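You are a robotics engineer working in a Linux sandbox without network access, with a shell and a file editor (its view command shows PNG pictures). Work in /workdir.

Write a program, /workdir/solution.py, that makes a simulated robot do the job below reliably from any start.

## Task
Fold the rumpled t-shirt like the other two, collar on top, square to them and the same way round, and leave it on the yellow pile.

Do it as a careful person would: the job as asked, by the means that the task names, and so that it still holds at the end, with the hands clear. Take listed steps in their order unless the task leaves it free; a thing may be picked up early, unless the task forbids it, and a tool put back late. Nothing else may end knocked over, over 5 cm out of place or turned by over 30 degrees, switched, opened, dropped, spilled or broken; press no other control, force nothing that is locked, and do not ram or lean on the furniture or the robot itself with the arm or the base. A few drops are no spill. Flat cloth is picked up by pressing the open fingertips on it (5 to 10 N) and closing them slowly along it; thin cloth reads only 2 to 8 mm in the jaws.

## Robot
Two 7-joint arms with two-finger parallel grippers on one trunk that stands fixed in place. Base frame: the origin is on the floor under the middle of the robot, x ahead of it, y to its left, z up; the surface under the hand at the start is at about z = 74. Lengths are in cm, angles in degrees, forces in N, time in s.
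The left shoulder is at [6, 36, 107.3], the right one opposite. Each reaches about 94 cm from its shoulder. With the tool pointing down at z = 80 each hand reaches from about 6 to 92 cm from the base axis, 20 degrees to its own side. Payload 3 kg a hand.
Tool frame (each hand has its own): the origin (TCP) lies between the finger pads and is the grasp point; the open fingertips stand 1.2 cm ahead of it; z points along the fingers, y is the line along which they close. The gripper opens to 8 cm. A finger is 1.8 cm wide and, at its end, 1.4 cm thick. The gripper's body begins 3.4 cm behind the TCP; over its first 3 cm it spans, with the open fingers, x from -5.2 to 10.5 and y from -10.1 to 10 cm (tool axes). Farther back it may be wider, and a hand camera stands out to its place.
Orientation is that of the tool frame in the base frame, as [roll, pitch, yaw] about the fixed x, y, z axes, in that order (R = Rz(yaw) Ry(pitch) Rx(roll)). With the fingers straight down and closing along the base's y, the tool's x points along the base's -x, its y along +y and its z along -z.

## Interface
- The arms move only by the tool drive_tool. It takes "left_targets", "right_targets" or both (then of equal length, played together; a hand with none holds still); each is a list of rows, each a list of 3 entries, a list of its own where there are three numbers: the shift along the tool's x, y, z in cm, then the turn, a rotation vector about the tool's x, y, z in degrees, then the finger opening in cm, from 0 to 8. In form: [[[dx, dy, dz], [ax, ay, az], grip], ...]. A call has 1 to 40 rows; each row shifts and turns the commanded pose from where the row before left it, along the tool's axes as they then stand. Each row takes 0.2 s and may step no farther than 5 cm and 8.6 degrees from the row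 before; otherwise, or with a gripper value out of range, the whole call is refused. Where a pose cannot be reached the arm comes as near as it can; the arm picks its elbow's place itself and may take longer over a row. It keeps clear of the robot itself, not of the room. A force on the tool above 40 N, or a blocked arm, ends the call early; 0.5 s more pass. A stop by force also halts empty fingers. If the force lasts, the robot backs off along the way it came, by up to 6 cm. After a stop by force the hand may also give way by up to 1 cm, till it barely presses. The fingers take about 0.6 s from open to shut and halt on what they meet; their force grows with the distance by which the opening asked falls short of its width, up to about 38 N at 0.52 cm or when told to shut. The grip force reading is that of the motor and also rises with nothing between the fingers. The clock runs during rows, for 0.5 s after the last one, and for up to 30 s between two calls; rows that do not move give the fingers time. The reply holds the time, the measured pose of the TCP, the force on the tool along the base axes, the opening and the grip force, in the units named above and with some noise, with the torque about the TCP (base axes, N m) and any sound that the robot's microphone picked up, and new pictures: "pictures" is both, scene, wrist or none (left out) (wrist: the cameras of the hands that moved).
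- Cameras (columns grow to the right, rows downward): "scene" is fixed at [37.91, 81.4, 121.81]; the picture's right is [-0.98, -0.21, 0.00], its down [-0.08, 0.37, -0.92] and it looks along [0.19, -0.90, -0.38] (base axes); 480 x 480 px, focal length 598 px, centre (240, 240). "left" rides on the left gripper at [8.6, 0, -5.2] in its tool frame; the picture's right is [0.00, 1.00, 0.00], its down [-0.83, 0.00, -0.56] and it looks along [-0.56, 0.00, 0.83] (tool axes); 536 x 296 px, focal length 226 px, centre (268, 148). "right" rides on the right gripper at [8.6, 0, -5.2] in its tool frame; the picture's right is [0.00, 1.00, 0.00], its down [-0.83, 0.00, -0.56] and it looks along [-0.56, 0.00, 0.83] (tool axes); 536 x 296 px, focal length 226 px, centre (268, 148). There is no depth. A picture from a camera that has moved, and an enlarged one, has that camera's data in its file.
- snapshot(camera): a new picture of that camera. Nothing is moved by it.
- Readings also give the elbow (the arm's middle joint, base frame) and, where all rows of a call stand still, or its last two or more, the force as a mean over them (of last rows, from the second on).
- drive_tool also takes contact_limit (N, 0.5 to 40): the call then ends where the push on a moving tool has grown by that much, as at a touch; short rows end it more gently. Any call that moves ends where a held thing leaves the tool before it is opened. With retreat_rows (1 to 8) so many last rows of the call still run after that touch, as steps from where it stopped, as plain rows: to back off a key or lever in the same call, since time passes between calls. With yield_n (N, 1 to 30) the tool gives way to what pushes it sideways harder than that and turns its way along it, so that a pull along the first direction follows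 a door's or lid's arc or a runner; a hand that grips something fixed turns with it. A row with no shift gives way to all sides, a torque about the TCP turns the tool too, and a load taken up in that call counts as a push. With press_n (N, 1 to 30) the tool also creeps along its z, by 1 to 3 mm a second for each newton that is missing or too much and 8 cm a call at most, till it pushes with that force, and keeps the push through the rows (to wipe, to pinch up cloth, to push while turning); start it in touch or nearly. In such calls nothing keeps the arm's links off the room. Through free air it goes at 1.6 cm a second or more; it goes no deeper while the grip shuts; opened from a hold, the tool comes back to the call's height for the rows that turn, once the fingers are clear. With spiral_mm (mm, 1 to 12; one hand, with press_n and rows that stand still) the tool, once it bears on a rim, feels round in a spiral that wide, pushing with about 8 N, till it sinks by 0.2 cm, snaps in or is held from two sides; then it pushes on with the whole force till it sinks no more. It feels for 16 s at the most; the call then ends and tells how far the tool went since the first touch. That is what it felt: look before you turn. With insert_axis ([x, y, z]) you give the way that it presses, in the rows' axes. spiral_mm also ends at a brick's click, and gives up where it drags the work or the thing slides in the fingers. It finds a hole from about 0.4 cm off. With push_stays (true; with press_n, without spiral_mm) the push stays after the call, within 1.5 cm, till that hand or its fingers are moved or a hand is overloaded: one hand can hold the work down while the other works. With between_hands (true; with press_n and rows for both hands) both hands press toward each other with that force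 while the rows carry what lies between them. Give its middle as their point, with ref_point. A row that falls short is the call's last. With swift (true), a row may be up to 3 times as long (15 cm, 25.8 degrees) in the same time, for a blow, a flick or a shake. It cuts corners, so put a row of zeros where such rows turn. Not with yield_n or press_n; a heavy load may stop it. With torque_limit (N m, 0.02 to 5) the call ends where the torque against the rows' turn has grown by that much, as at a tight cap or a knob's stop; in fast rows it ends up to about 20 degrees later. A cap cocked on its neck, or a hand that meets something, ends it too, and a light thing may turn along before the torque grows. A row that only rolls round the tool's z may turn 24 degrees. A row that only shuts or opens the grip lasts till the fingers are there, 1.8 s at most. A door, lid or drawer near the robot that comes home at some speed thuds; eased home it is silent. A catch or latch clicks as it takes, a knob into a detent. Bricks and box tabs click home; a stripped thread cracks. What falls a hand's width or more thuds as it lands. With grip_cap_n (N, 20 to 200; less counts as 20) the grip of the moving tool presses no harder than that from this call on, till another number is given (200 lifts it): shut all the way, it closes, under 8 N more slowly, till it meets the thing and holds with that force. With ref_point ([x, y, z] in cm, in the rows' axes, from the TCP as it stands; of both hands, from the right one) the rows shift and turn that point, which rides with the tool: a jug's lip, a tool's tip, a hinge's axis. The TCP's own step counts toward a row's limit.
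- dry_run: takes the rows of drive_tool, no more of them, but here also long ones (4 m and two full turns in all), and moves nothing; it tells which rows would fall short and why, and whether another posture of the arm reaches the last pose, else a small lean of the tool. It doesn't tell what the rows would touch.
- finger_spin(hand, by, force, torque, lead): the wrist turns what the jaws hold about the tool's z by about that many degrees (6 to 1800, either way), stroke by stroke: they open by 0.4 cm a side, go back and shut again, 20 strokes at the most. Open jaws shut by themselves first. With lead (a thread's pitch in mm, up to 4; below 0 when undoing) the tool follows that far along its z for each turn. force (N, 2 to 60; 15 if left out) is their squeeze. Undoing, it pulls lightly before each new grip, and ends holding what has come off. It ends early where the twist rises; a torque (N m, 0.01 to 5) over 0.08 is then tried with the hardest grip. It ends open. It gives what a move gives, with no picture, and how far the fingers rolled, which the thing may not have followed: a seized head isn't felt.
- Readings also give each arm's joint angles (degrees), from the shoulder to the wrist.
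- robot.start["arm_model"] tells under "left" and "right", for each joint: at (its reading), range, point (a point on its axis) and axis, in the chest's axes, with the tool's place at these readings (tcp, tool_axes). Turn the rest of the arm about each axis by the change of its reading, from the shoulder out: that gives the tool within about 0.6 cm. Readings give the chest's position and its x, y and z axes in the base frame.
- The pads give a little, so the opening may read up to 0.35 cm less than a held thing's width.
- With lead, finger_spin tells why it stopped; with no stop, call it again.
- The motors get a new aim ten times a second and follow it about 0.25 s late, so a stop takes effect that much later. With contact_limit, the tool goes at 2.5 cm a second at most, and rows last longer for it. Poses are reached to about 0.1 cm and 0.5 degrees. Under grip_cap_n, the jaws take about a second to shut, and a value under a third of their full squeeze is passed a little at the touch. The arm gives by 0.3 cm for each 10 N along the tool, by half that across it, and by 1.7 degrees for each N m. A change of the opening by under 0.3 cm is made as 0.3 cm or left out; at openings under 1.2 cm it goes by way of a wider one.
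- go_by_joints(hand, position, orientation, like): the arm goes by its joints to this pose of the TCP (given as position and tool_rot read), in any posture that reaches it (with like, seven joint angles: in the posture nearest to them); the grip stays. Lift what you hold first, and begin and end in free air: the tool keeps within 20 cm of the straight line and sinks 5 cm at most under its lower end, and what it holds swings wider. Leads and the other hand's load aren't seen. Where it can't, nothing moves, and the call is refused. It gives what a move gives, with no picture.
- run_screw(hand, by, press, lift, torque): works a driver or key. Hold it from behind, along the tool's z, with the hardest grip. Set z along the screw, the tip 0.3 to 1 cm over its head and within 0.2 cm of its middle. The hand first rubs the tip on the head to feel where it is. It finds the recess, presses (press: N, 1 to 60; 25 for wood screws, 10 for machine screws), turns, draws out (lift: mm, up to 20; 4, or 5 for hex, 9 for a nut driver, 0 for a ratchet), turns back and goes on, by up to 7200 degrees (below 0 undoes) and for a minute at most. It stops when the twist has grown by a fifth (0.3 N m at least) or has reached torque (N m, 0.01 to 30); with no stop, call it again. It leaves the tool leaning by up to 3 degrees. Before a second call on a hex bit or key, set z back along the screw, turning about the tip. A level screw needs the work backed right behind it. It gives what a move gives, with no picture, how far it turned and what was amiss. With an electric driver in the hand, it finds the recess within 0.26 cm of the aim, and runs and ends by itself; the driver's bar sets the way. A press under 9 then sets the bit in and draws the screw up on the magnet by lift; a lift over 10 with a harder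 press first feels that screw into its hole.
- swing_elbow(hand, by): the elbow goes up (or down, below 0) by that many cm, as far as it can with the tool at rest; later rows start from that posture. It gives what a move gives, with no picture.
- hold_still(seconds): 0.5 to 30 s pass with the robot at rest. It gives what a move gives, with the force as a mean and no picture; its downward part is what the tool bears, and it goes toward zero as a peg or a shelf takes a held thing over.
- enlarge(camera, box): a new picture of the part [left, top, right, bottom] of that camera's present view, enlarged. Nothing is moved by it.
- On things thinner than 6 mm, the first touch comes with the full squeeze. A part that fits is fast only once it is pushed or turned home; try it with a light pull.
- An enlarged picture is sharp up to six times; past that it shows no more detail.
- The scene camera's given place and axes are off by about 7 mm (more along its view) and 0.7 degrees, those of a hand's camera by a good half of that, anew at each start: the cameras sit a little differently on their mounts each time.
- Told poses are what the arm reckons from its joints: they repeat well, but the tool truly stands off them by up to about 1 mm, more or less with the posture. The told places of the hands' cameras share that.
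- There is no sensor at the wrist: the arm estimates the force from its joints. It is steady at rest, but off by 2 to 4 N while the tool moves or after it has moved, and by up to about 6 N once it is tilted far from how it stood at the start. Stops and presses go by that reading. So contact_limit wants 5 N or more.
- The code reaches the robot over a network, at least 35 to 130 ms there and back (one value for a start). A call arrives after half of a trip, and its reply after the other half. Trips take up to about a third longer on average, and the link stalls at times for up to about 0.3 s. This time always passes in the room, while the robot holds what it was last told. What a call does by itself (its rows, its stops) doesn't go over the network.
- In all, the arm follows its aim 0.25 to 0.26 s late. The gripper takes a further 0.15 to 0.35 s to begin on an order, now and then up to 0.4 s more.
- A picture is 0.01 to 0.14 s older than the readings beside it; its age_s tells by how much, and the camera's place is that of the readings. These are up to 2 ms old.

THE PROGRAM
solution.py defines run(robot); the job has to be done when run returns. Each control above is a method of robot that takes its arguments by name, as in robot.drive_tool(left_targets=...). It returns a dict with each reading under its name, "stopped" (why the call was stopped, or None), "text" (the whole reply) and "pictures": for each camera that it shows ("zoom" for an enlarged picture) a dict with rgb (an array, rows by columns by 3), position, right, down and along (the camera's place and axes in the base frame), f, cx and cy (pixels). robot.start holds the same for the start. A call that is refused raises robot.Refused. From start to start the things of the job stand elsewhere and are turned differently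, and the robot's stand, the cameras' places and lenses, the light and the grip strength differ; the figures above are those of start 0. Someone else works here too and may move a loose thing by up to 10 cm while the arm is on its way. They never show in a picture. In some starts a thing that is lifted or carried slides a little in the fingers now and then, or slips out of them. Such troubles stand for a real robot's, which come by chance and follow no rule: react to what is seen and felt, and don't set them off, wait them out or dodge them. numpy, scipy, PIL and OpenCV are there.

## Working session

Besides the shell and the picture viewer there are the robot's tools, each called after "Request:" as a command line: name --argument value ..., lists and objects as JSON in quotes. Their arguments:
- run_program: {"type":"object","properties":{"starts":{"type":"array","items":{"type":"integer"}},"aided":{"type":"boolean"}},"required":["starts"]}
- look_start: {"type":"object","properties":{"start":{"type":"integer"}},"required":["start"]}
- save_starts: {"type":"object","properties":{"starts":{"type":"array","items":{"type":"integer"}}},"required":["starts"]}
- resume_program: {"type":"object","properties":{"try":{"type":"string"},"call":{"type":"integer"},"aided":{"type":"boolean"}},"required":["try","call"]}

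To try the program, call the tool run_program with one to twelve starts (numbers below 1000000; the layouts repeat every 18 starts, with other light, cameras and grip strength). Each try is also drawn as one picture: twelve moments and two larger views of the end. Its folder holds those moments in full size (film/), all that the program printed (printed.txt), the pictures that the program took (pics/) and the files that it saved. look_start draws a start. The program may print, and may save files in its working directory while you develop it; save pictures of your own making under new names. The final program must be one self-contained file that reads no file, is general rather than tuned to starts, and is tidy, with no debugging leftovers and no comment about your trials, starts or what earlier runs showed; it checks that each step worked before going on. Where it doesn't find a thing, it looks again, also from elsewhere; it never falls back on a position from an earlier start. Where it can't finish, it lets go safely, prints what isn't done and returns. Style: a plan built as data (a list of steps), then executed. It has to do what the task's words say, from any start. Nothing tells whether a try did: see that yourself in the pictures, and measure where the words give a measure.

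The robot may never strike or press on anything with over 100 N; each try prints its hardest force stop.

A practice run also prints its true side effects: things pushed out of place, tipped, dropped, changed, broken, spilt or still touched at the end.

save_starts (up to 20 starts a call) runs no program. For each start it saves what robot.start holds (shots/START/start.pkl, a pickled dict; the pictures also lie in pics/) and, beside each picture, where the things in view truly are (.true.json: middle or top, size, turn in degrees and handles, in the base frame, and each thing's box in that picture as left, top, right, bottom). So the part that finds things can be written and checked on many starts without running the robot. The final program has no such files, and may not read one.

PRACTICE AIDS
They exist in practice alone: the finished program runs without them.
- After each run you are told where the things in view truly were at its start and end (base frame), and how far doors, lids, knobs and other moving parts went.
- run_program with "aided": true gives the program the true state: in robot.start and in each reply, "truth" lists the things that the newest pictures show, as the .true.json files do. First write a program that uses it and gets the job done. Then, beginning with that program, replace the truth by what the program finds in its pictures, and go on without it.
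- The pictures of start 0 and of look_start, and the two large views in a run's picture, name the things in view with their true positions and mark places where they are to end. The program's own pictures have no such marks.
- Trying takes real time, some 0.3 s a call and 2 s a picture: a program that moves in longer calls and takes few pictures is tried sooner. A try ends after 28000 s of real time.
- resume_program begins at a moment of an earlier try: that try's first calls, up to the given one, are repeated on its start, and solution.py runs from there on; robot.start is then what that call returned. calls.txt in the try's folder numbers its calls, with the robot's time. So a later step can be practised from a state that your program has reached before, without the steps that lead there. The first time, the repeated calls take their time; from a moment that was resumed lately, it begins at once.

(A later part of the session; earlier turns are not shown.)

View /workdir/runs/049_start227/film.png

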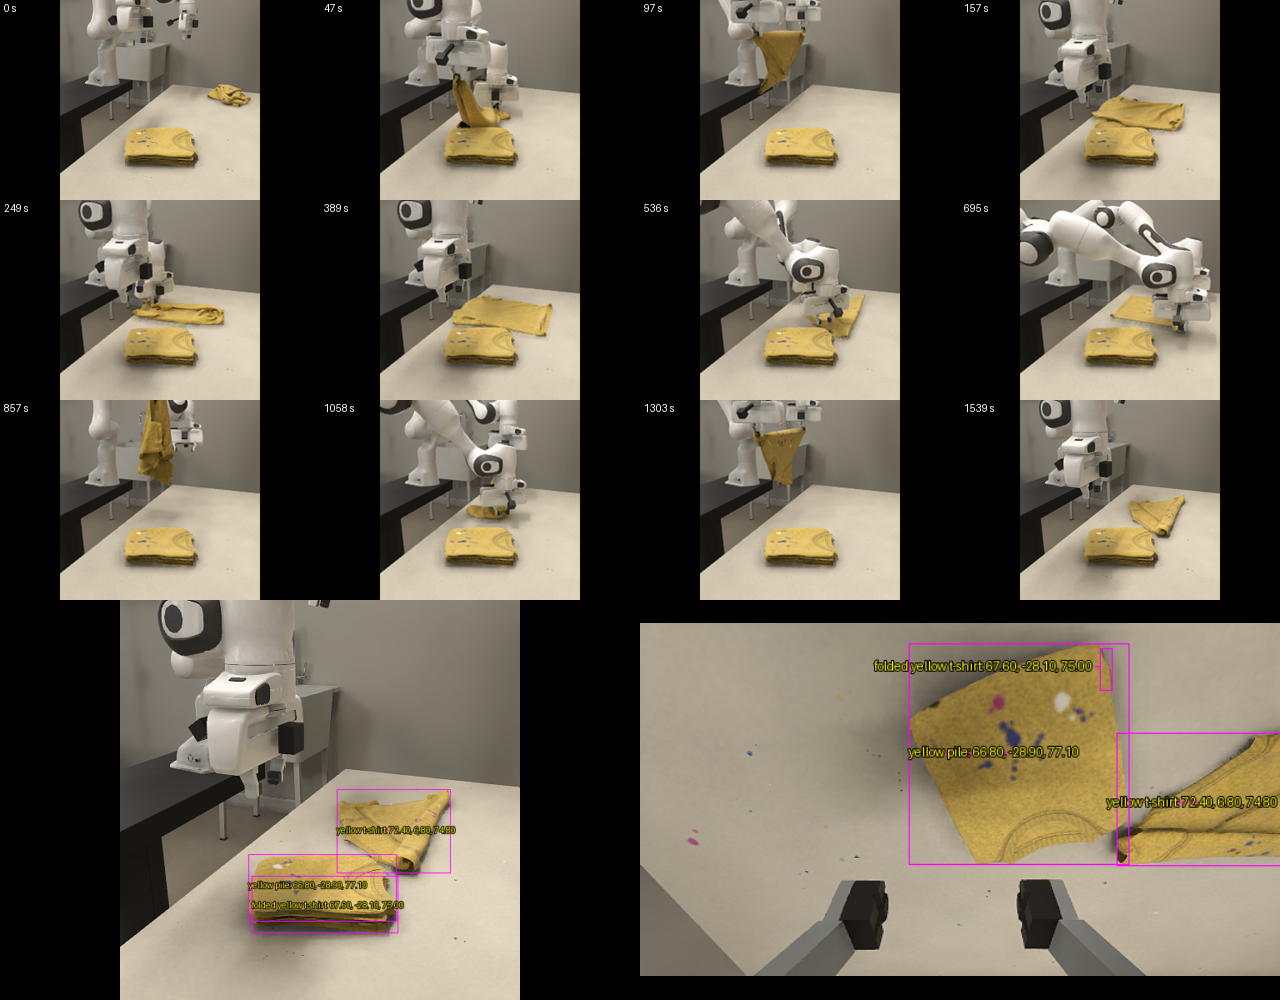

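View /workdir/view/m.png

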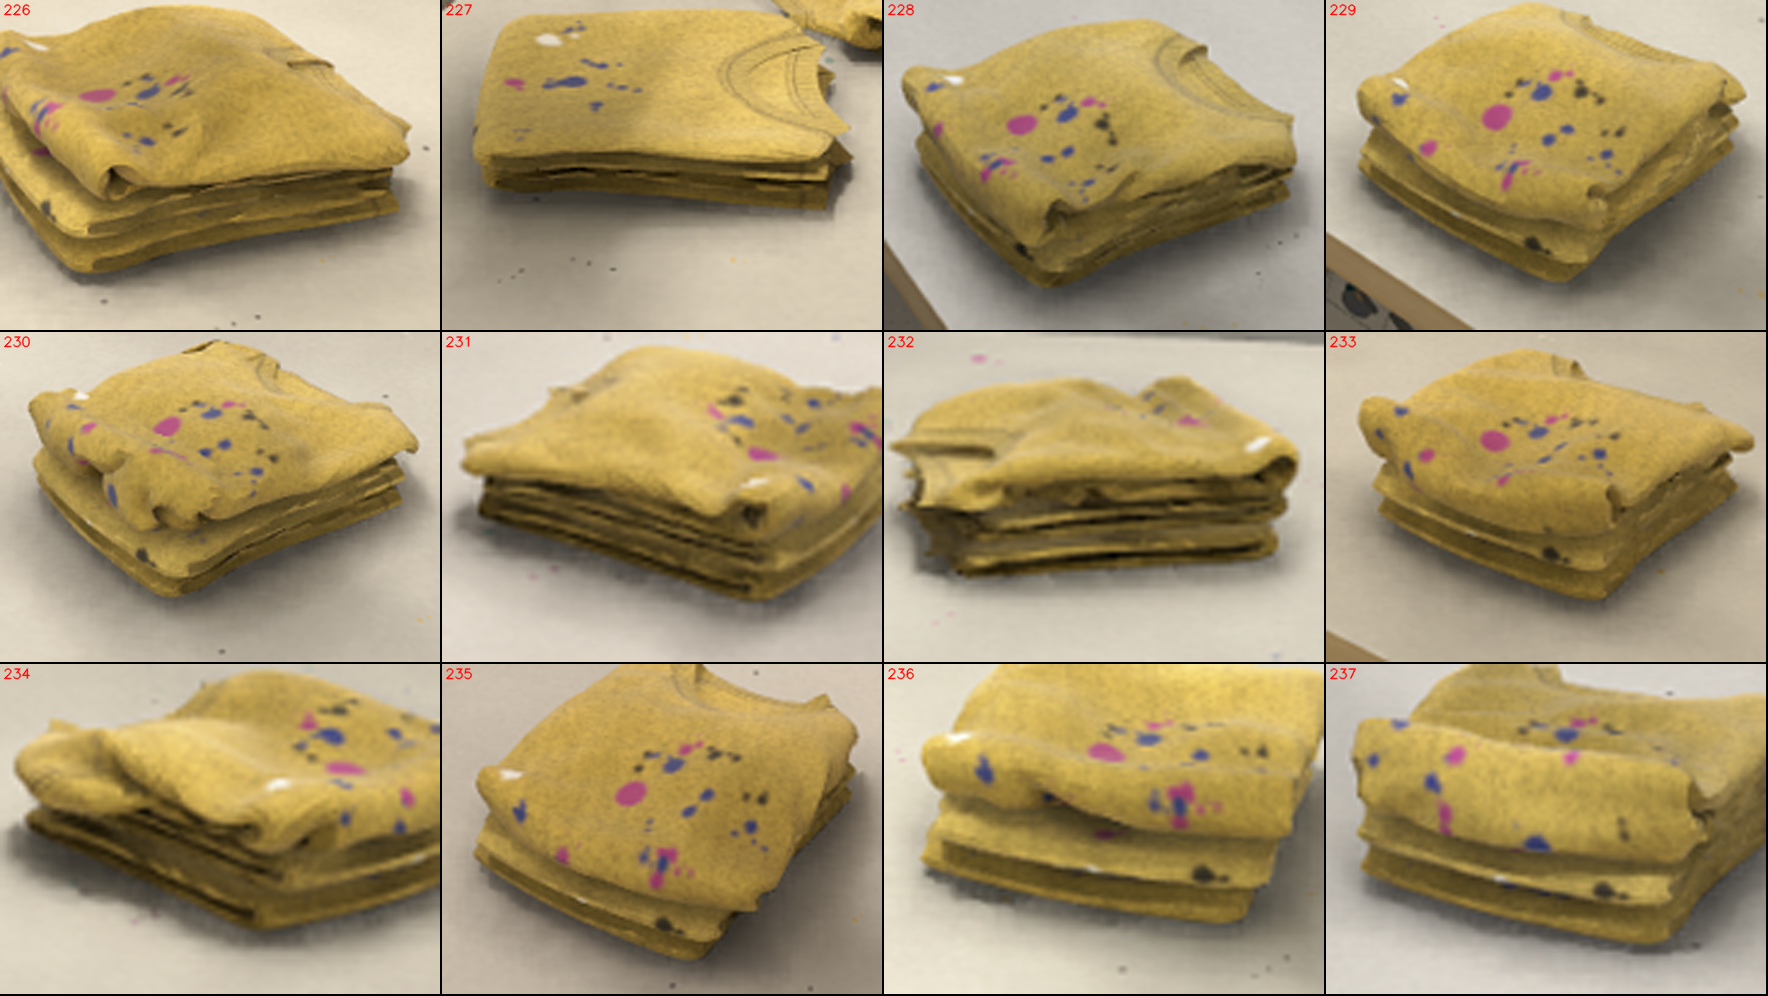

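```bash
cd /workdir && wc -l solution.py && ls src 2>/dev/null; cat dev/seq.py; cat dev/final.sh; for s in 228 229 230 231 232 233 234 235 236 237; do echo == $s; tail -n 1 runs/049_start$s/calls.txt | cut -c1-80; cat runs/049_start$s/printed.txt; done
```

```text
1425 solution.py
a_motion.py
b_vision.py
b_wshape.py
b_xholds.py
c_job.py
# seq.py RUN_start T0 T1 : the program's own pictures between two robot times, as maps of the table
import os
os.environ['SRC']='/workdir/solution.py'
exec(open('/workdir/dev/load.py').read()); r=sys.argv[1]; t0,t1=map(float,sys.argv[2:4]); raw=len(sys.argv)>4
calls=[l.split() for l in open(f'/workdir/runs/{r}/calls.txt')]; snaps=[c for c in calls if c[3]=='snapshot']; fs=pics(r); ims=[]
L=LAY[int(r.split('start')[1])%18]
for c,f in zip(snaps,fs):
    if t0<=float(c[1])<=t1:
        v=V(f)
        if raw: im=cv2.resize(np.uint8(v.rgb),(430,238))
        else:
            G=Grid((L[0]-5,max(L[1],-95)),(L[0]+62,L[2]+5),.33); im=up(v.rectify(G.xy,TABLE+1)[0]*v.rectify(G.xy,TABLE+1)[1][...,None])
        ims.append(label(im,f'#{c[0]} {c[1]}s {f.split("_")[-1][0]} {v.origin.round(0)}'))
tile(ims,4 if raw else 5); print(len(ims))
#!/bin/bash
# the final program: src without the debugging lines
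cd /workdir
python3 - <<'PY'
import glob,re,ast,collections
parts=[''.join(l for l in open(f) if not l.rstrip().endswith('#D')).strip('\n') for f in sorted(glob.glob('src/*.py'))]
s='\n\n\n'.join(parts)+'\n'; open('solution.py','w').write(s)
for w in r'\blog\( \bpeek\( \bnote\( \bsave\( _N\b PAR\b traceback \bsys\b truth pickle open\('.split():
    for l in s.split('\n'):
        if re.search(w,l) and 'np.log(' not in l: print('LEFT',l)
t=ast.parse(s); used=collections.Counter()
for n in ast.walk(t):
    if isinstance(n,ast.Name) and isinstance(n.ctx,ast.Load): used[n.id]+=1
    if isinstance(n,ast.Attribute) and isinstance(n.ctx,ast.Load): used[n.attr]+=1
for n in ast.walk(t):
    name=n.name if isinstance(n,(ast.FunctionDef,ast.ClassDef)) else n.id if isinstance(n,ast.Name) and isinstance(n.ctx,ast.Store) else n.attr if isinstance(n,ast.Attribute) and isinstance(n.ctx,ast.Store) else None
    if name and not used[name] and not name.startswith('_'): print('UNUSED',name,n.lineno)
for f in ast.walk(t):
    if isinstance(f,ast.FunctionDef):
        loads={n.id for n in ast.walk(f) if isinstance(n,ast.Name) and isinstance(n.ctx,ast.Load)}
        for v in {n.id for n in ast.walk(f) if isinstance(n,ast.Name) and isinstance(n.ctx,ast.Store)}|{a.arg for a in f.args.args}:
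            if v not in loads and v not in('_','self'): print('UNUSED LOCAL',f.name,v)
print(len(s.split('\n')),'lines; longest',max(map(len,s.split('\n'))), 'over 130:',sum(len(l)>130 for l in s.split('\n')))
PY
python3 -m py_compile solution.py && md5sum solution.py && date
== 228
143 248.6 s snapshot
The shirt lies folded on the pile.
== 229
266 458.1 s snapshot
Could not fold one side in: the left hand does not hold the shirt.
Could not fold one side in: the left hand does not hold the shirt.
Could not fold one side in: the left hand does not hold the shirt.
The shirt lies folded on the pile.
== 230
660 1105.0 s snapshot
Could not lay it flat, face down: the shirt offers no good hold.
Could not lay it flat, face down: the shirt offers no good hold.
Could not spread the shirt: a move did not arrive: out of reach.
Could not spread the shirt: a move did not arrive: out of reach.
Could not lay it flat, face down: a move did not arrive: stopped in row 5 (right hand): the arm was blocked; the commanded pose is now the measured one.
Could not lay it flat, face down: the shirt offers no good hold.
Could not lay it flat, face down: the shirt offers no good hold.
Could not lay it flat, face down: the shirt does not lie flat.
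The shirt lies folded on the pile.
== 231
164 283.7 s snapshot
The shirt lies folded on the pile.
== 232
217 357.8 s snapshot
Could not lay it flat, face down: the shirt offers no good hold.
The shirt lies folded on the pile.
== 233
181 309.1 s snapshot
The shirt lies folded on the pile.
== 234
155 257.1 s snapshot
Could not fold the other side in: the right hand does not hold the shirt.
The shirt lies folded on the pile.
== 235
169 294.1 s snapshot
The shirt lies folded on the pile.
== 236
169 282.4 s snapshot
The shirt lies folded on the pile.
== 237
176 312.9 s snapshot
The shirt lies folded on the pile.
```

```bash
cd /workdir && grep -n "^def \|^class \|    def " solution.py | sed -n 60,140p; python3 dev/rej.py 049 228 229 230 231 232 233 234 235 236 237 2>&1 | tail -14
```

```text
357:def table_edges(views):
386:def rectangle(points):
392:def corners(size):
396:def tip_of(sight, direction, margin):
405:def edge_near(view, point, way, height=0.4):
417:def hanging_length(view, grip):
429:def find_collar(views, frame, height):
445:def top_height(views, frame):
465:def densely(polygon, step=1.0):
471:class Shape:
474:    def __init__(self, values):
479:    def world(self, points):
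483:    def way(self, direction, flap):
487:    def flap(self, point):
491:    def layers(self, points):
498:def flat_guesses(grid, mask):
512:def folded_guesses(grid, mask, edge):
532:def best_apart(found, index, count):
541:def straight_sides(outline):
552:def fit_shape(sight, guesses):
556:    def misfit(values):
568:def find_shape(sight):
577:def find_hem(sight):
592:def is_face_up(sight, shape):
599:def edge_agrees(sight, shape, points, tolerance=1.3):
606:def collar_tips(view, frame):
613:def is_flat(sight, shape):
637:class Holds:
640:    def __init__(self, shape, up, left, right):
649:    def within_reach(self):
654:def lies_free(sight, shape, point, up):
663:def free_holds(sight, shape, pairs):
675:def hem_holds(sight, shape):
688:def choose_holds(sight, hem, face_up):
691:    def ends_face_down(holds):
720:class Job:
721:    def __init__(self, robot):
735:    def table_view(self, view, height, cell=0.2, around=None, radius=16):
745:    def shirt_in(self, view, height=0.5, **where):
757:    def pile_distance(self, points):
760:    def survey(self):
784:    def tell_pile(self, pieces, cell):
794:    def look_at_pile(self, height, beside=0):
803:    def find_pile(self):
816:    def awkwardness(self, frame):
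825:    def spot(self, margin):
830:    def aside(self, hand):
834:    def withdraw(self, goals):
851:    def look_down(self, hand, point, height):
857:    def overview(self, thickness=0.5, height=47):
866:    def over(grips, opening, heights):
881:    def pinch(self, grips, height=1.5):
887:    def aim(self, hand, point, way, yaw):
893:    def shortfall(grips):
896:    def pinch_edges(self, grips, bite, opening=4.0, height=1.5, corner=False, dip=False, spare=0):
901:        def inside(grips, depth):
916:    def close_on_cloth(self, ways, opening, height, dip=False):
941:    def tighten(self, *hands):
949:    def check_hold(self, *hands):
954:    def let_go(self, *hands, opening=4.0, sweep=(0, 0), lean=0):
972:    def put_down(self):
992:    def spread(self):
1004:    def pick_up(self):
1021:    def take_lowest_point(self, holder, margin):
1045:    def lay_out(self, span, drop=30):
1051:        def both(*stations):
1065:    def lay_flat(self):
1079:    def lies_ready(self, sight, hem):
1091:    def laying_frame(self, holds, turn):
1107:    def lay(self, holds, turn):
1124:        def place(hand, along):
1135:    def swing(self, goals, speed=32.0, splay=0):
1159:    def fold_over(self, held, line, height, raised=None):
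1173:    def fold_side(self, side, line, height, slack=0.2, taper=0.0):
1198:    def fold_first_side(self):
1204:    def check_first_side(self):
1219:    def fold_second_side(self):
1222:    def measure(self, thickness, shortest, longest, slack):
1240:    def check_strip(self):
1243:    def corner_grips(self, end, width):
1248:    def fold_in_half(self):
228 236.5 [22.7 18.8]  | max 1.0 med 0.2 stick 0.8 rear 0.5 | max 0.8 med -0.5 stick 1.3 rear 0.8 collar [ 0.9 -1.1] top 8.0
229 445.1 [22.2 18.4]  | max 0.1 med 0.0 stick 0.1 rear 0.5 | max 0.7 med 0.3 stick 0.4 rear 0.6 collar [ 1.4 -0.3] top 7.0
230 1090.6 [22.1 18.5]  | max 0.6 med 0.4 stick 0.2 rear 0.0 | max 0.1 med -0.2 stick 0.3 rear 0.5 collar [1.7 1.1] top 7.75
231 254.9 [20.5 18. ]  | max 0.8 med 0.4 stick 0.4 rear 0.8 | max 0.5 med 0.3 stick 0.2 rear 0.7 collar [1.5 0.2] top 6.0
232 344.1 [22.  18.3]  | max 0.7 med 0.6 stick 0.1 rear -0.2 | max 0.7 med 0.3 stick 0.4 rear 0.5 collar [ 0.6 -0.3] top 6.75
233 279.0 [21.  18.5]  | max 0.5 med 0.1 stick 0.5 rear 1.2 | max 1.4 med 0.6 stick 0.8 rear 1.3 collar [ 0.9 -0.2] top 6.75
234 244.2 [22.  18.4]  | max 1.9 med 1.0 stick 1.0 rear 0.9 | max 0.7 med 0.4 stick 0.3 rear 0.5 collar [ 1.4 -0.3] top 6.5
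235 279.3 [21.9 18.4]  | max 0.7 med 0.5 stick 0.1 rear 0.1 | max 1.5 med 1.0 stick 0.5 rear 0.5 collar [0.9 0. ] top 7.5
236 271.7 [21.9 18.6]  | max 1.1 med 0.9 stick 0.1 rear 0.0 | max 1.1 med 0.7 stick 0.4 rear 0.8 collar [0.6 0. ] top 6.25
237 279.9 [22.1 18.2]  | max 1.2 med 0.4 stick 0.9 rear 0.3 | max 0.2 med 0.1 stick 0.2 rear 0.6 collar [1.2 2. ] top 6.75
```

```bash
cd /workdir && sed -n 1075,1425p solution.py
```

```text
            by_hem_in_a_row = by_hem_in_a_row + 1 if holds.up[0] < 0 else 0
            self.lay(holds, turn)
        raise Undone("the shirt does not lie flat")

    def lies_ready(self, sight, hem):
        """Whether the shirt lies flat and within reach; its frame runs from the middle of the hem to that of the collar."""
        flat = fit_shape(sight, [vec(hem.frame.origin, hem.frame.angle)])
        if abs(wrap(flat.frame.angle - 180)) > 12 or norm(flat.frame.origin - self.bench.origin) > 6 or not is_flat(sight, flat):
            return False
        tips = collar_tips(sight.view, flat.frame)
        spread = 7.5 < tips[0, 1] - tips[1, 1] < 11.0
        overhangs = flat.frame.world(NAPE)[0] < self.near - 1
        self.sight, self.shirt = sight, Frame(flat.frame.origin, flat.frame.angle + spread * bearing(tips.mean(0)))
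        ends = self.corner_grips(Frame(self.shirt.origin, self.shirt.angle - 180), self.pile_size[1])
        return (spread or overhangs) and self.shortfall(ends) < 0.2

    def laying_frame(self, holds, turn):
        """Where to lay the shirt: origin at its trailing end, x the way it is drawn.  If it is to lie crosswise,
        one end comes in front of the robot, where either hand can take either corner."""
        x = max(self.near + 18, 48)
        if turn:
            way = 1 if sum(self.free) > 0 else -1
            first, last = np.sort(way * vec(self.free))
            return Frame((x, way * max(first + 6, min(-8, last - 47))), 90 * way)
        if holds.up[0] < 0:
            return Frame(self.bench.world((PATTERN[:, 0].max(), 0)), 0)
        if holds.up[0] > 0:
            return Frame((max(self.near + 5, 39), self.bench.origin[1]), 0)
        ends = np.sort(PATTERN[:, 0] * holds.sideways[0])[[0, -1]]
        y = np.clip(-6 * holds.sideways[0], self.free[0] + 4 - ends[0], self.free[1] - 4 - ends[1])
        return Frame((x - PATTERN[:, 1].max(), y), 0)

    def lay(self, holds, turn):
        """Hangs the shirt from two holds and draws it on to the table, ahead or, after a quarter turn, sideways."""
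        arms, up, frame = self.arms, holds.up, self.laying_frame(holds, turn)
        beside = {h: holds.points[h] @ holds.sideways + 1.5 * SIDE[h] for h in HANDS}
        if up[0] < 0:
            hem = {h: (holds.places[h] - HEM_HOLD[0] * holds.ways[h], holds.ways[h], holds.yaws[h]) for h in HANDS}
            self.pinch_edges(hem, 2.8, corner=True)
            self.tighten(*HANDS)
            beside = {h: SIDE[h] * min(HEM_HOLD[1] + 0.8, (beside["left"] - beside["right"]) / 2 + 1.0) for h in HANDS}
        else:
            self.pinch({h: (holds.places[h], holds.yaws[h]) for h in HANDS})
        facing, mirror = -frame.angle, -1 if turn else 1
        drops = {h: (HEM_HOLD if up[0] < 0 else holds.points[h]) @ up - (PATTERN @ up).min() - 1.6 for h in HANDS}
        tracks = [(drops[h] + along, mirror * beside[h]) for h in HANDS for along in range(-12, 5, 2)]
        while self.pile_distance(frame.world(tracks)).min() < 5:
            frame.origin[1] += 0.5 * self.away

        def place(hand, along):
            return frame.world((along, mirror * beside[hand])), facing - 90 * SIDE[hand]

        first = -5 if turn else max(-8, 26 - frame.origin[0])
        self.swing({h: (*place(h, first), drops[h] + 4) for h in HANDS})
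        arms.go(**{h: [carrying(h, *place(h, along), height)
                       for along, height in ((first + 2, drops[h] - 1), (drops[h] - 7, 5), (drops[h], 1.5))] for h in HANDS})
        self.middle = frame.world((np.ptp(PATTERN @ up) / 2, mirror * np.mean(list(beside.values()))))
        self.check_hold(*HANDS)
        self.let_go(*HANDS, sweep=frame.axes[0] * 2.5)

    def swing(self, goals, speed=32.0, splay=0):
        """Lifts the hands to {hand: (point, yaw, height)}, turning them round each other.
        They keep low while they are over the back of the table."""
        arms = self.arms
        starts = {h: (arms.position(h)[:2], arms.yaw(h), arms.position(h)[2] - TABLE) for h in HANDS}
        ends = []
        for holds in (starts, goals):
            line = holds["left"][0] - holds["right"][0]
            ends.append(vec(holds["right"][0] + line / 2, wrap(bearing(line) - 90), norm(line)))
        paths = {h: [] for h in HANDS}
        for share, rise in ((0.08, 0.3), (0.3, 0.6), (0.55, 0.8), (0.8, 0.95), (1, 1)):
            x, y, turn, gap = ends[0] + (ends[1] - ends[0]) * share
            half = heading(turn + 90) * gap / 2
            ceiling = HEADROOM + 2 * max(0, self.near + 37 - x - abs(half[0])) if share < 1 else np.inf
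            for h in HANDS:
                yaw = starts[h][1] + (goals[h][1] - starts[h][1]) * share
                height = min(starts[h][2] + (goals[h][2] - starts[h][2]) * rise, ceiling)
                paths[h].append(carrying(h, vec(x, y) + half * SIDE[h], yaw, height, heading(yaw) * splay))
        arms.go(speed=speed, spin=70.0, **paths)
        arms.raise_elbows()
        self.check_hold(*HANDS)

    # ---- folding

    def fold_over(self, held, line, height, raised=None):
        """Carries what the fingers hold at {hand: point} in an arc over a line, along the x of the line's frame."""
        arms, paths = self.arms, {h: [] for h in held}
        for hand, point in held.items():
            behind, beside = line.local(point)
            yaw = arms.yaw(hand)
            for angle in np.linspace(105 if hand == raised else 30, 180, 7):
                cos, sin = heading(angle)
                lean = line.axes[0] * (-32 - 14 * cos) * (hand == raised) + heading(yaw) * WIDE_SPLAY * (raised is None)
                place = line.world((behind * cos - angle / 180, beside))
                paths[hand].append(carrying(hand, place, yaw, height - 0.85 * behind * sin, lean))
        arms.go(speed=16.0, **paths)
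        self.check_hold(*held)

    def fold_side(self, side, line, height, slack=0.2, taper=0.0):
        """Folds one side over a line.  The hand from across takes the sleeve and raises it out of the other arm's way,
        then that takes the hem corner.  The sleeve ends so much slack short of its place, the corner a taper beyond it."""
        arms, sight = self.arms, self.sight
        points = self.shirt.local(sight.points[sight.grid.sample(sight.clearance, sight.points) > 0.3]) * (1, side)
        hem = np.percentile(points[(points[:, 1] > 10) & (points[:, 0] < 8), 0], 1) + 1.8
        sleeve = points[(points[:, 0] > 24) & (self.shirt.world(points * (1, side))[:, 0] > self.near + 2.5)]
        cuff = sleeve[np.argmax(sleeve[:, 1]), 0] - 0.3
        hem, cuff = (self.shirt.world((u, side * points[np.abs(points[:, 0] - u) < 0.3, 1].max())) for u in (hem, cuff))
        near, far = HANDS[::side]
        ahead, way = wrap(self.shirt.angle - 180), line.axes[0]
        wait = vec(57, cuff[1] + 35 * SIDE[far], TABLE + 18), tool(-100 * SIDE[far]), 4.0
        arms.travel(**{far: wait})
        grip = self.aim(near, cuff, way, ahead)
        held = self.pinch_edges({near: grip}, 2.5, spare=3.0)[near] + slack * way
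        behind, beside = line.local(held)
        arms.go(speed=16.0, **{near: [carrying(near, line.world((behind * share, beside)), ahead, -behind * rise, -way * lean)
                                      for share, rise, lean in ((0.8, 0.35, 10), (0.05, 0.65, 32))]})
        corner = self.pinch_edges({far: self.aim(far, hem, way, ahead - 180 * SIDE[far])}, 2.5, corner=True)[far]
        self.fold_over({near: held, far: corner - taper * way}, line, 1.5, raised=near)
        self.let_go(far, sweep=3 * way)
        arms.travel(**{far: wait})
        arms.move(**{near: carrying(near, line.world((-behind - 1, beside)), ahead, height)})
        self.let_go(near, sweep=3 * way)

    def fold_first_side(self):
        self.first = 1 if self.shirt.local(self.pile.origin)[1] > 0 else -1
        self.half_width = self.pile_size[1] / 2 + 0.1
        line = Frame(self.shirt.world((0, self.first * (self.half_width - BULGE))), self.shirt.angle - 90 * self.first)
        self.fold_side(self.first, line, 1.9, slack=1.2)

    def check_first_side(self):
        """Checks that the first fold is straight, and draws the line for the second one parallel to it."""
        self.sight = self.overview()
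        u, v = (self.shirt.local(self.sight.points) * (1, self.first)).T
        along = np.arange(3, 34, 3)
        excess = np.array([v[np.abs(u - a) < 1].max(initial=0) for a in along]) - self.half_width
        slope, start = np.polyfit(along, excess, 1)
        if np.abs(excess).max() > 2.2 or np.abs(excess - start - slope * along).max() > 1.2:
            raise Undone("the first side is not folded straight")
        if v[u < 20].min() > -12 or v.min() > -15.5:
            raise Undone("the other side no longer lies spread out")
        offset = BULGE - self.half_width + (start + slope * along[-1]) / 2
        angle = self.shirt.angle + self.first * (90 + bearing((1, slope)))
        self.line = Frame(self.shirt.world((along[-1], self.first * offset)), angle)

    def fold_second_side(self):
        self.fold_side(-self.first, self.line, 2.5, taper=1.2)

    def measure(self, thickness, shortest, longest, slack):
        """Checks the size of the folded shirt and that its sides are straight; its frame gets the middle of the far end."""
        sight = self.overview(thickness, 40)
        frame, size = rectangle(sight.points)
        if abs(frame.axes[0][0]) < 0.7:
            frame, size = Frame(frame.origin, wrap(2 * (frame.angle + 90)) / 2), size[::-1]
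        points = frame.local(sight.points)
        rows = [points[np.abs(points[:, 0] - u) < 0.5, 1] for u in np.arange(size[0] / 2 - 2, 4 - size[0] / 2, -1.5)]
        sides = np.array([(row.min(), row.max()) for row in rows])
        right, left = np.median(sides, 0)
        start, end = np.percentile(points[np.abs(points[:, 1]) < 8, 0], [0.3, 99.7])
        self.folded = Frame(frame.world((end, (left + right) / 2)), frame.angle)
        self.length, self.width = end - start, left - right
        if abs(self.width - self.pile_size[1]) > 2 or np.abs(sides - (right, left)).max() > slack:
            raise Undone("the sides are not folded straight")
        if not min(shortest, self.folded.origin[0] - self.near - 3) < size[0] < longest:
            raise Undone("the folded shirt has not the right length")

    def check_strip(self):
        self.measure(0.6, NECK[0] - 2.5, NECK[0] + 5, 2.5)

    def corner_grips(self, end, width):
        """Grips on the two corners of the far end of the folded shirt."""
        beside = width / 2 - 0.3 - CORNER
        return {h: self.aim(h, end.world((0, SIDE[h] * beside)), -end.axes[0], end.angle - 90 * SIDE[h]) for h in HANDS}

    def fold_in_half(self):
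        """Folds the hem over to the collar, on a line as far from that as the pile is long."""
        overhangs = self.folded.origin[0] - self.length < self.near + 0.9
        length = max(self.length, NECK[0] + 0.6) if overhangs else self.length
        held = self.pinch_edges(self.corner_grips(self.folded, self.width), 3.0, 4.4, 2.0, corner=True, dip=True, spare=1.8)
        line = Frame(self.folded.world((self.pile_size[0] + self.allowance - length, 0)), self.folded.angle + 180)
        self.middle = line.world((8, 0))
        self.fold_over(held, line, 2.8)
        self.let_go(*HANDS, sweep=3.5 * line.axes[0], lean=20)

    def check_packet(self):
        self.measure(1.5, self.pile_size[0] - 2, self.pile_size[0] + 3, 1.6)

    # ---- stacking

    def overreach(self, shift):
        """How far beyond its easy reach a hand has to go to lay the shirt on the pile, were that shifted to its left."""
        half = self.pile_size[0] / 2
        return max(norm(self.pile.world((along, shift + SIDE[h] * self.width * 0.42)) - shoulder(h)[:2]) - reach
                   for h in HANDS for along, reach in ((half - 0.5, HIGH_REACH), (2 - half, LOW_REACH)))

    def slide_pile(self, goal, tilt):
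        """Pushes the pile toward a point with the open fingers low on one of its sides.
        They stand square to the pile as it first lay, so that it keeps its direction."""
        arms, pile, sideways = self.arms, self.pile, self.pile_home.axes[1]
        hand, way = "right" if pile.origin[1] < 0 else "left", sideways * np.sign((goal - pile.origin) @ sideways)

        def pose(middle, back, height):
            return *fingers_at(middle - way * (self.pile_size[1] / 2 + 0.8 + back), height, tool(bearing(-way), -tilt)), OPEN

        self.withdraw({hand: pose(pile.origin, 4, 18), OTHER[hand]: self.aside(OTHER[hand])})
        arms.go(**{hand: pose(pile.origin, 4, 0.7)})
        arms.move(options={"contact_limit": 15}, **{hand: [pose(pile.origin, 0, 0.7), pose(goal, 0, 0.7)]})
        pile.origin = goal + (arms.position(hand) - pose(goal, 0, 0.7)[0])[:2]
        arms.go(**{hand: [pose(pile.origin, 4, 1.2), pose(pile.origin, 5, 14)]})

    def fetch_pile(self):
        """Slides the pile toward the middle if it lies beyond one hand's reach, but leaves the hands room beside the shirt."""
        fold = self.folded.world([(0, self.width / 2), (0, -self.width / 2)])
        for _ in range(3):
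            self.find_pile()
            shifts = itertools.takewhile(lambda shift: self.pile_distance(fold - shift * self.pile.axes[1]).min() > 8.5,
                                         self.away * np.arange(0, 32, 0.5))
            shift = min(shifts, key=lambda shift: max(self.overreach(shift), -0.8), default=0)
            if self.overreach(0) < 0 or abs(shift) < 1.5:
                break
            self.pile_home = self.pile_home or Frame(self.pile.origin, self.pile.angle)
            self.slide_pile(self.pile.world((0, shift)), 0)
        if self.overreach(0) > 4:
            raise Setback("the hands cannot lay the shirt the way that the pile lies")

    def pile_is_away(self):
        return self.pile_home is not None and abs(self.pile_home.local(self.pile.origin)[1]) > 3

    def push_pile_back(self):
        """Slides a pile that was fetched back to where it lay; the hand leans so as to clear a shirt on top."""
        if self.pile_is_away():
            self.slide_pile(self.pile_home.origin, 30)

    def return_pile(self):
        """Pushes a fetched pile back, and checks that it got there with the shirt still in place."""
        if not self.pile_is_away():
            return
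        self.push_pile_back()
        frame, size = rectangle(self.look_at_pile(PILE_TOP + 2)[1])
        if (size - self.pile_size).max() > 3.5:
            raise Undone("the shirt has slipped on the pile")
        self.pile.origin = frame.origin
        if self.pile_is_away():
            raise Setback("the pile is not back in its place")

    def lay_on_pile(self):
        """Lifts the shirt by its fold, which turns it over, and draws it on to the pile from the collar end.
        The hand whose hold is farther from the collar leads the other by as much, so that the collar comes to the middle."""
        arms, pile, half = self.arms, self.pile, self.pile_size[0] / 2
        held = self.pinch_edges(self.corner_grips(self.folded, self.width), 3.3, 4.6, 3.0, corner=True, dip=True)
        middle, hanging = (held["left"] + held["right"]) / 2, PILE_TOP + 2 * half - 1.0
        turn = wrap(bearing(middle - self.shirt.world(NAPE)) - self.folded.angle)
        start = Frame(middle, self.folded.angle + np.clip(turn, -8, 8))
        lead, beside = start.local(held["left"])

        def hold(hand, frame, along, height, slope):
            along, height = vec(along, height) + SIDE[hand] * lead * heading(slope)
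            return frame.world((along, SIDE[hand] * beside)), frame.angle - 90 * SIDE[hand], height

        def both(frame, splay, stations):
            return {h: [carrying(h, *hold(h, frame, *station), -SIDE[h] * splay * frame.axes[1]) for station in stations]
                    for h in HANDS}

        arms.go(**both(start, WIDE_SPLAY, [(-2, 10, 45), (-4, hanging + 3.8, 90)]))
        self.was_over_pile = True
        self.swing({h: hold(h, pile, half - 0.5, hanging + 4, 90) for h in HANDS}, 24.0, WIDE_SPLAY)
        arms.call("hold_still", seconds=1.0)
        stations = [(half - 0.5, hanging + 0.5, 90), (half - 3, hanging - 2.5, 100),
                    (6.7 - half, PILE_TOP + 6, 150), (3.6 - half, PILE_TOP + 2.4, 180)]
        for splay in WIDE_SPLAY + vec(0, 8, 16):
            stopped = arms.move(speed=15.0, **both(pile, splay, stations))
            if not stopped:
                break
            x, y, z = np.mean([arms.fingertips(h) for h in HANDS], 0)
            ahead = [station for station in stations[:-1] if station[1] < z - TABLE] + stations[-1:]
            stations = [(pile.local((x, y))[0], z - TABLE, ahead[0][2])] + ahead
        else:
            raise Setback("the hands did not get over the pile: " + stopped)
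        self.check_hold(*HANDS)
        self.let_go(*HANDS, opening=4.6, sweep=-2.5 * pile.axes[0])

    def inspect(self):
        """Looks from over both sides whether the shirt lies square on the pile, with its collar showing.
        If it has to be folded again, its length is corrected by a part of what the collar is off."""
        views, faults = [], []
        for side in (1, -1):
            view, points = self.look_at_pile(PILE_TOP + 2, 8 * side)
            views.append(view)
            u, v = (self.pile.local(points) * (1, side)).T
            flank = np.array([v[np.abs(u - a) < 0.5].max(initial=0) for a in np.arange(-10, 11)]) - self.pile_size[1] / 2
            gap_across = np.median(flank) + self.pile_size[1] - self.width
            faults += [flank.max() - 2.2, np.ptp(np.percentile(flank, [50, 100])) - 1.3, gap_across - 2.2,
                       -u[v > 0].min() - self.pile_size[0] / 2 - 2.3]
        collar = find_collar(views, self.pile, PILE_TOP + 2.5)
        if collar is None or top_height(views, self.pile) < PILE_TOP + 0.7:
            raise Undone("the shirt does not lie on the pile with its collar on top")
        along, beside = collar - self.collar
        self.allowance += 0.4 * (0.5 - along)
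        if max(faults) > 0 or not -1.5 < along < 2.5 or abs(beside) > 2.2:
            raise Undone("the shirt does not lie square on the pile")


# (what is to be done, how, the step to go on from if it does not work out)
PLAN = [
    ("have room on the table", Job.push_pile_back, Job.survey),
    ("find the shirt and the pile", Job.survey, Job.survey),
    ("spread the shirt", Job.spread, Job.survey),
    ("lay it flat, face down", Job.lay_flat, Job.lay_flat),
    ("fold one side in", Job.fold_first_side, Job.lay_flat),
    ("check that fold", Job.check_first_side, Job.check_first_side),
    ("fold the other side in", Job.fold_second_side, Job.check_first_side),
    ("check the width", Job.check_strip, Job.check_strip),
    ("fold it in half", Job.fold_in_half, Job.check_strip),
    ("check the size", Job.check_packet, Job.check_packet),
    ("have the pile within reach", Job.fetch_pile, Job.check_packet),
    ("lay the shirt on the pile", Job.lay_on_pile, Job.check_packet),
    ("check how it lies", Job.inspect, Job.inspect),
    ("have the pile in its place", Job.return_pile, Job.return_pile),
]
SETBACKS = 20     # the job is given up after so many setbacks
PATIENCE = 1500   # or at a setback later than this many seconds


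def attempt(job, action):
    """Runs a step and returns what went wrong, if anything did."""
    try:
        action(job)
    except Setback as setback:
        return setback
    except (ValueError, IndexError, cv2.error):
        return Undone("a picture did not show the shape that was looked for")
    return None


def run(robot):
    job, actions = Job(robot), [action for _, action, _ in PLAN]
    index, failed = 0, []
    while index < len(PLAN):
        name, action, again = PLAN[index]
        setback = attempt(job, action)
        if not setback:
            index += 1
            continue
        print(f"Could not {name}: {setback}.")
        attempt(job, Job.put_down)
        failed.append(index)
        if len(failed) > SETBACKS or job.arms.state["clock"] > PATIENCE:
            attempt(job, Job.return_pile)
            print(f"Not done: {'; '.join(step[0] for step in PLAN[index:])}.")
            return
        index = 0 if isinstance(setback, Undone) or failed[-3:] == [index] * 3 else actions.index(again)
    print("The shirt lies folded on the pile.")
```

```bash
cd /workdir && tail -n 42 runs/049_start230/calls.txt | cut -c1-60 | paste - - - ; python3 dev/seq.py 049_start230 1040 1110 raw; cp view/m.png view/a.png; python3 dev/seq.py 049_start237 195 315 raw; cp view/m.png view/b.png
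```

```text
619 1031.8 s drive_tool	620 1033.1 s drive_tool	621 1038.7 s drive_tool
622 1039.9 s drive_tool	623 1043.3 s drive_tool	624 1043.4 s snapshot
625 1046.0 s drive_tool	626 1046.1 s snapshot	627 1046.2 s snapshot
628 1047.4 s drive_tool	629 1049.0 s drive_tool	630 1050.6 s drive_tool
631 1053.5 s drive_tool	632 1058.4 s drive_tool	633 1060.4 s drive_tool
634 1062.6 s drive_tool	635 1065.1 s drive_tool	636 1067.4 s drive_tool
637 1067.5 s snapshot	638 1069.8 s drive_tool	639 1071.6 s go_by_joints
640 1071.7 s snapshot	641 1074.2 s drive_tool	642 1074.3 s snapshot
643 1074.4 s snapshot	644 1075.2 s drive_tool	645 1077.0 s drive_tool
646 1078.8 s drive_tool	647 1081.4 s drive_tool	648 1083.9 s drive_tool
649 1087.3 s drive_tool	650 1089.0 s swing_elbow	651 1090.6 s hold_still
652 1093.6 s drive_tool	653 1095.5 s drive_tool	654 1096.8 s drive_tool
655 1099.8 s drive_tool	656 1101.6 s go_by_joints	657 1103.3 s go_by_joints
658 1103.3 s snapshot	659 1104.9 s drive_tool	660 1105.0 s snapshot
9
12
```

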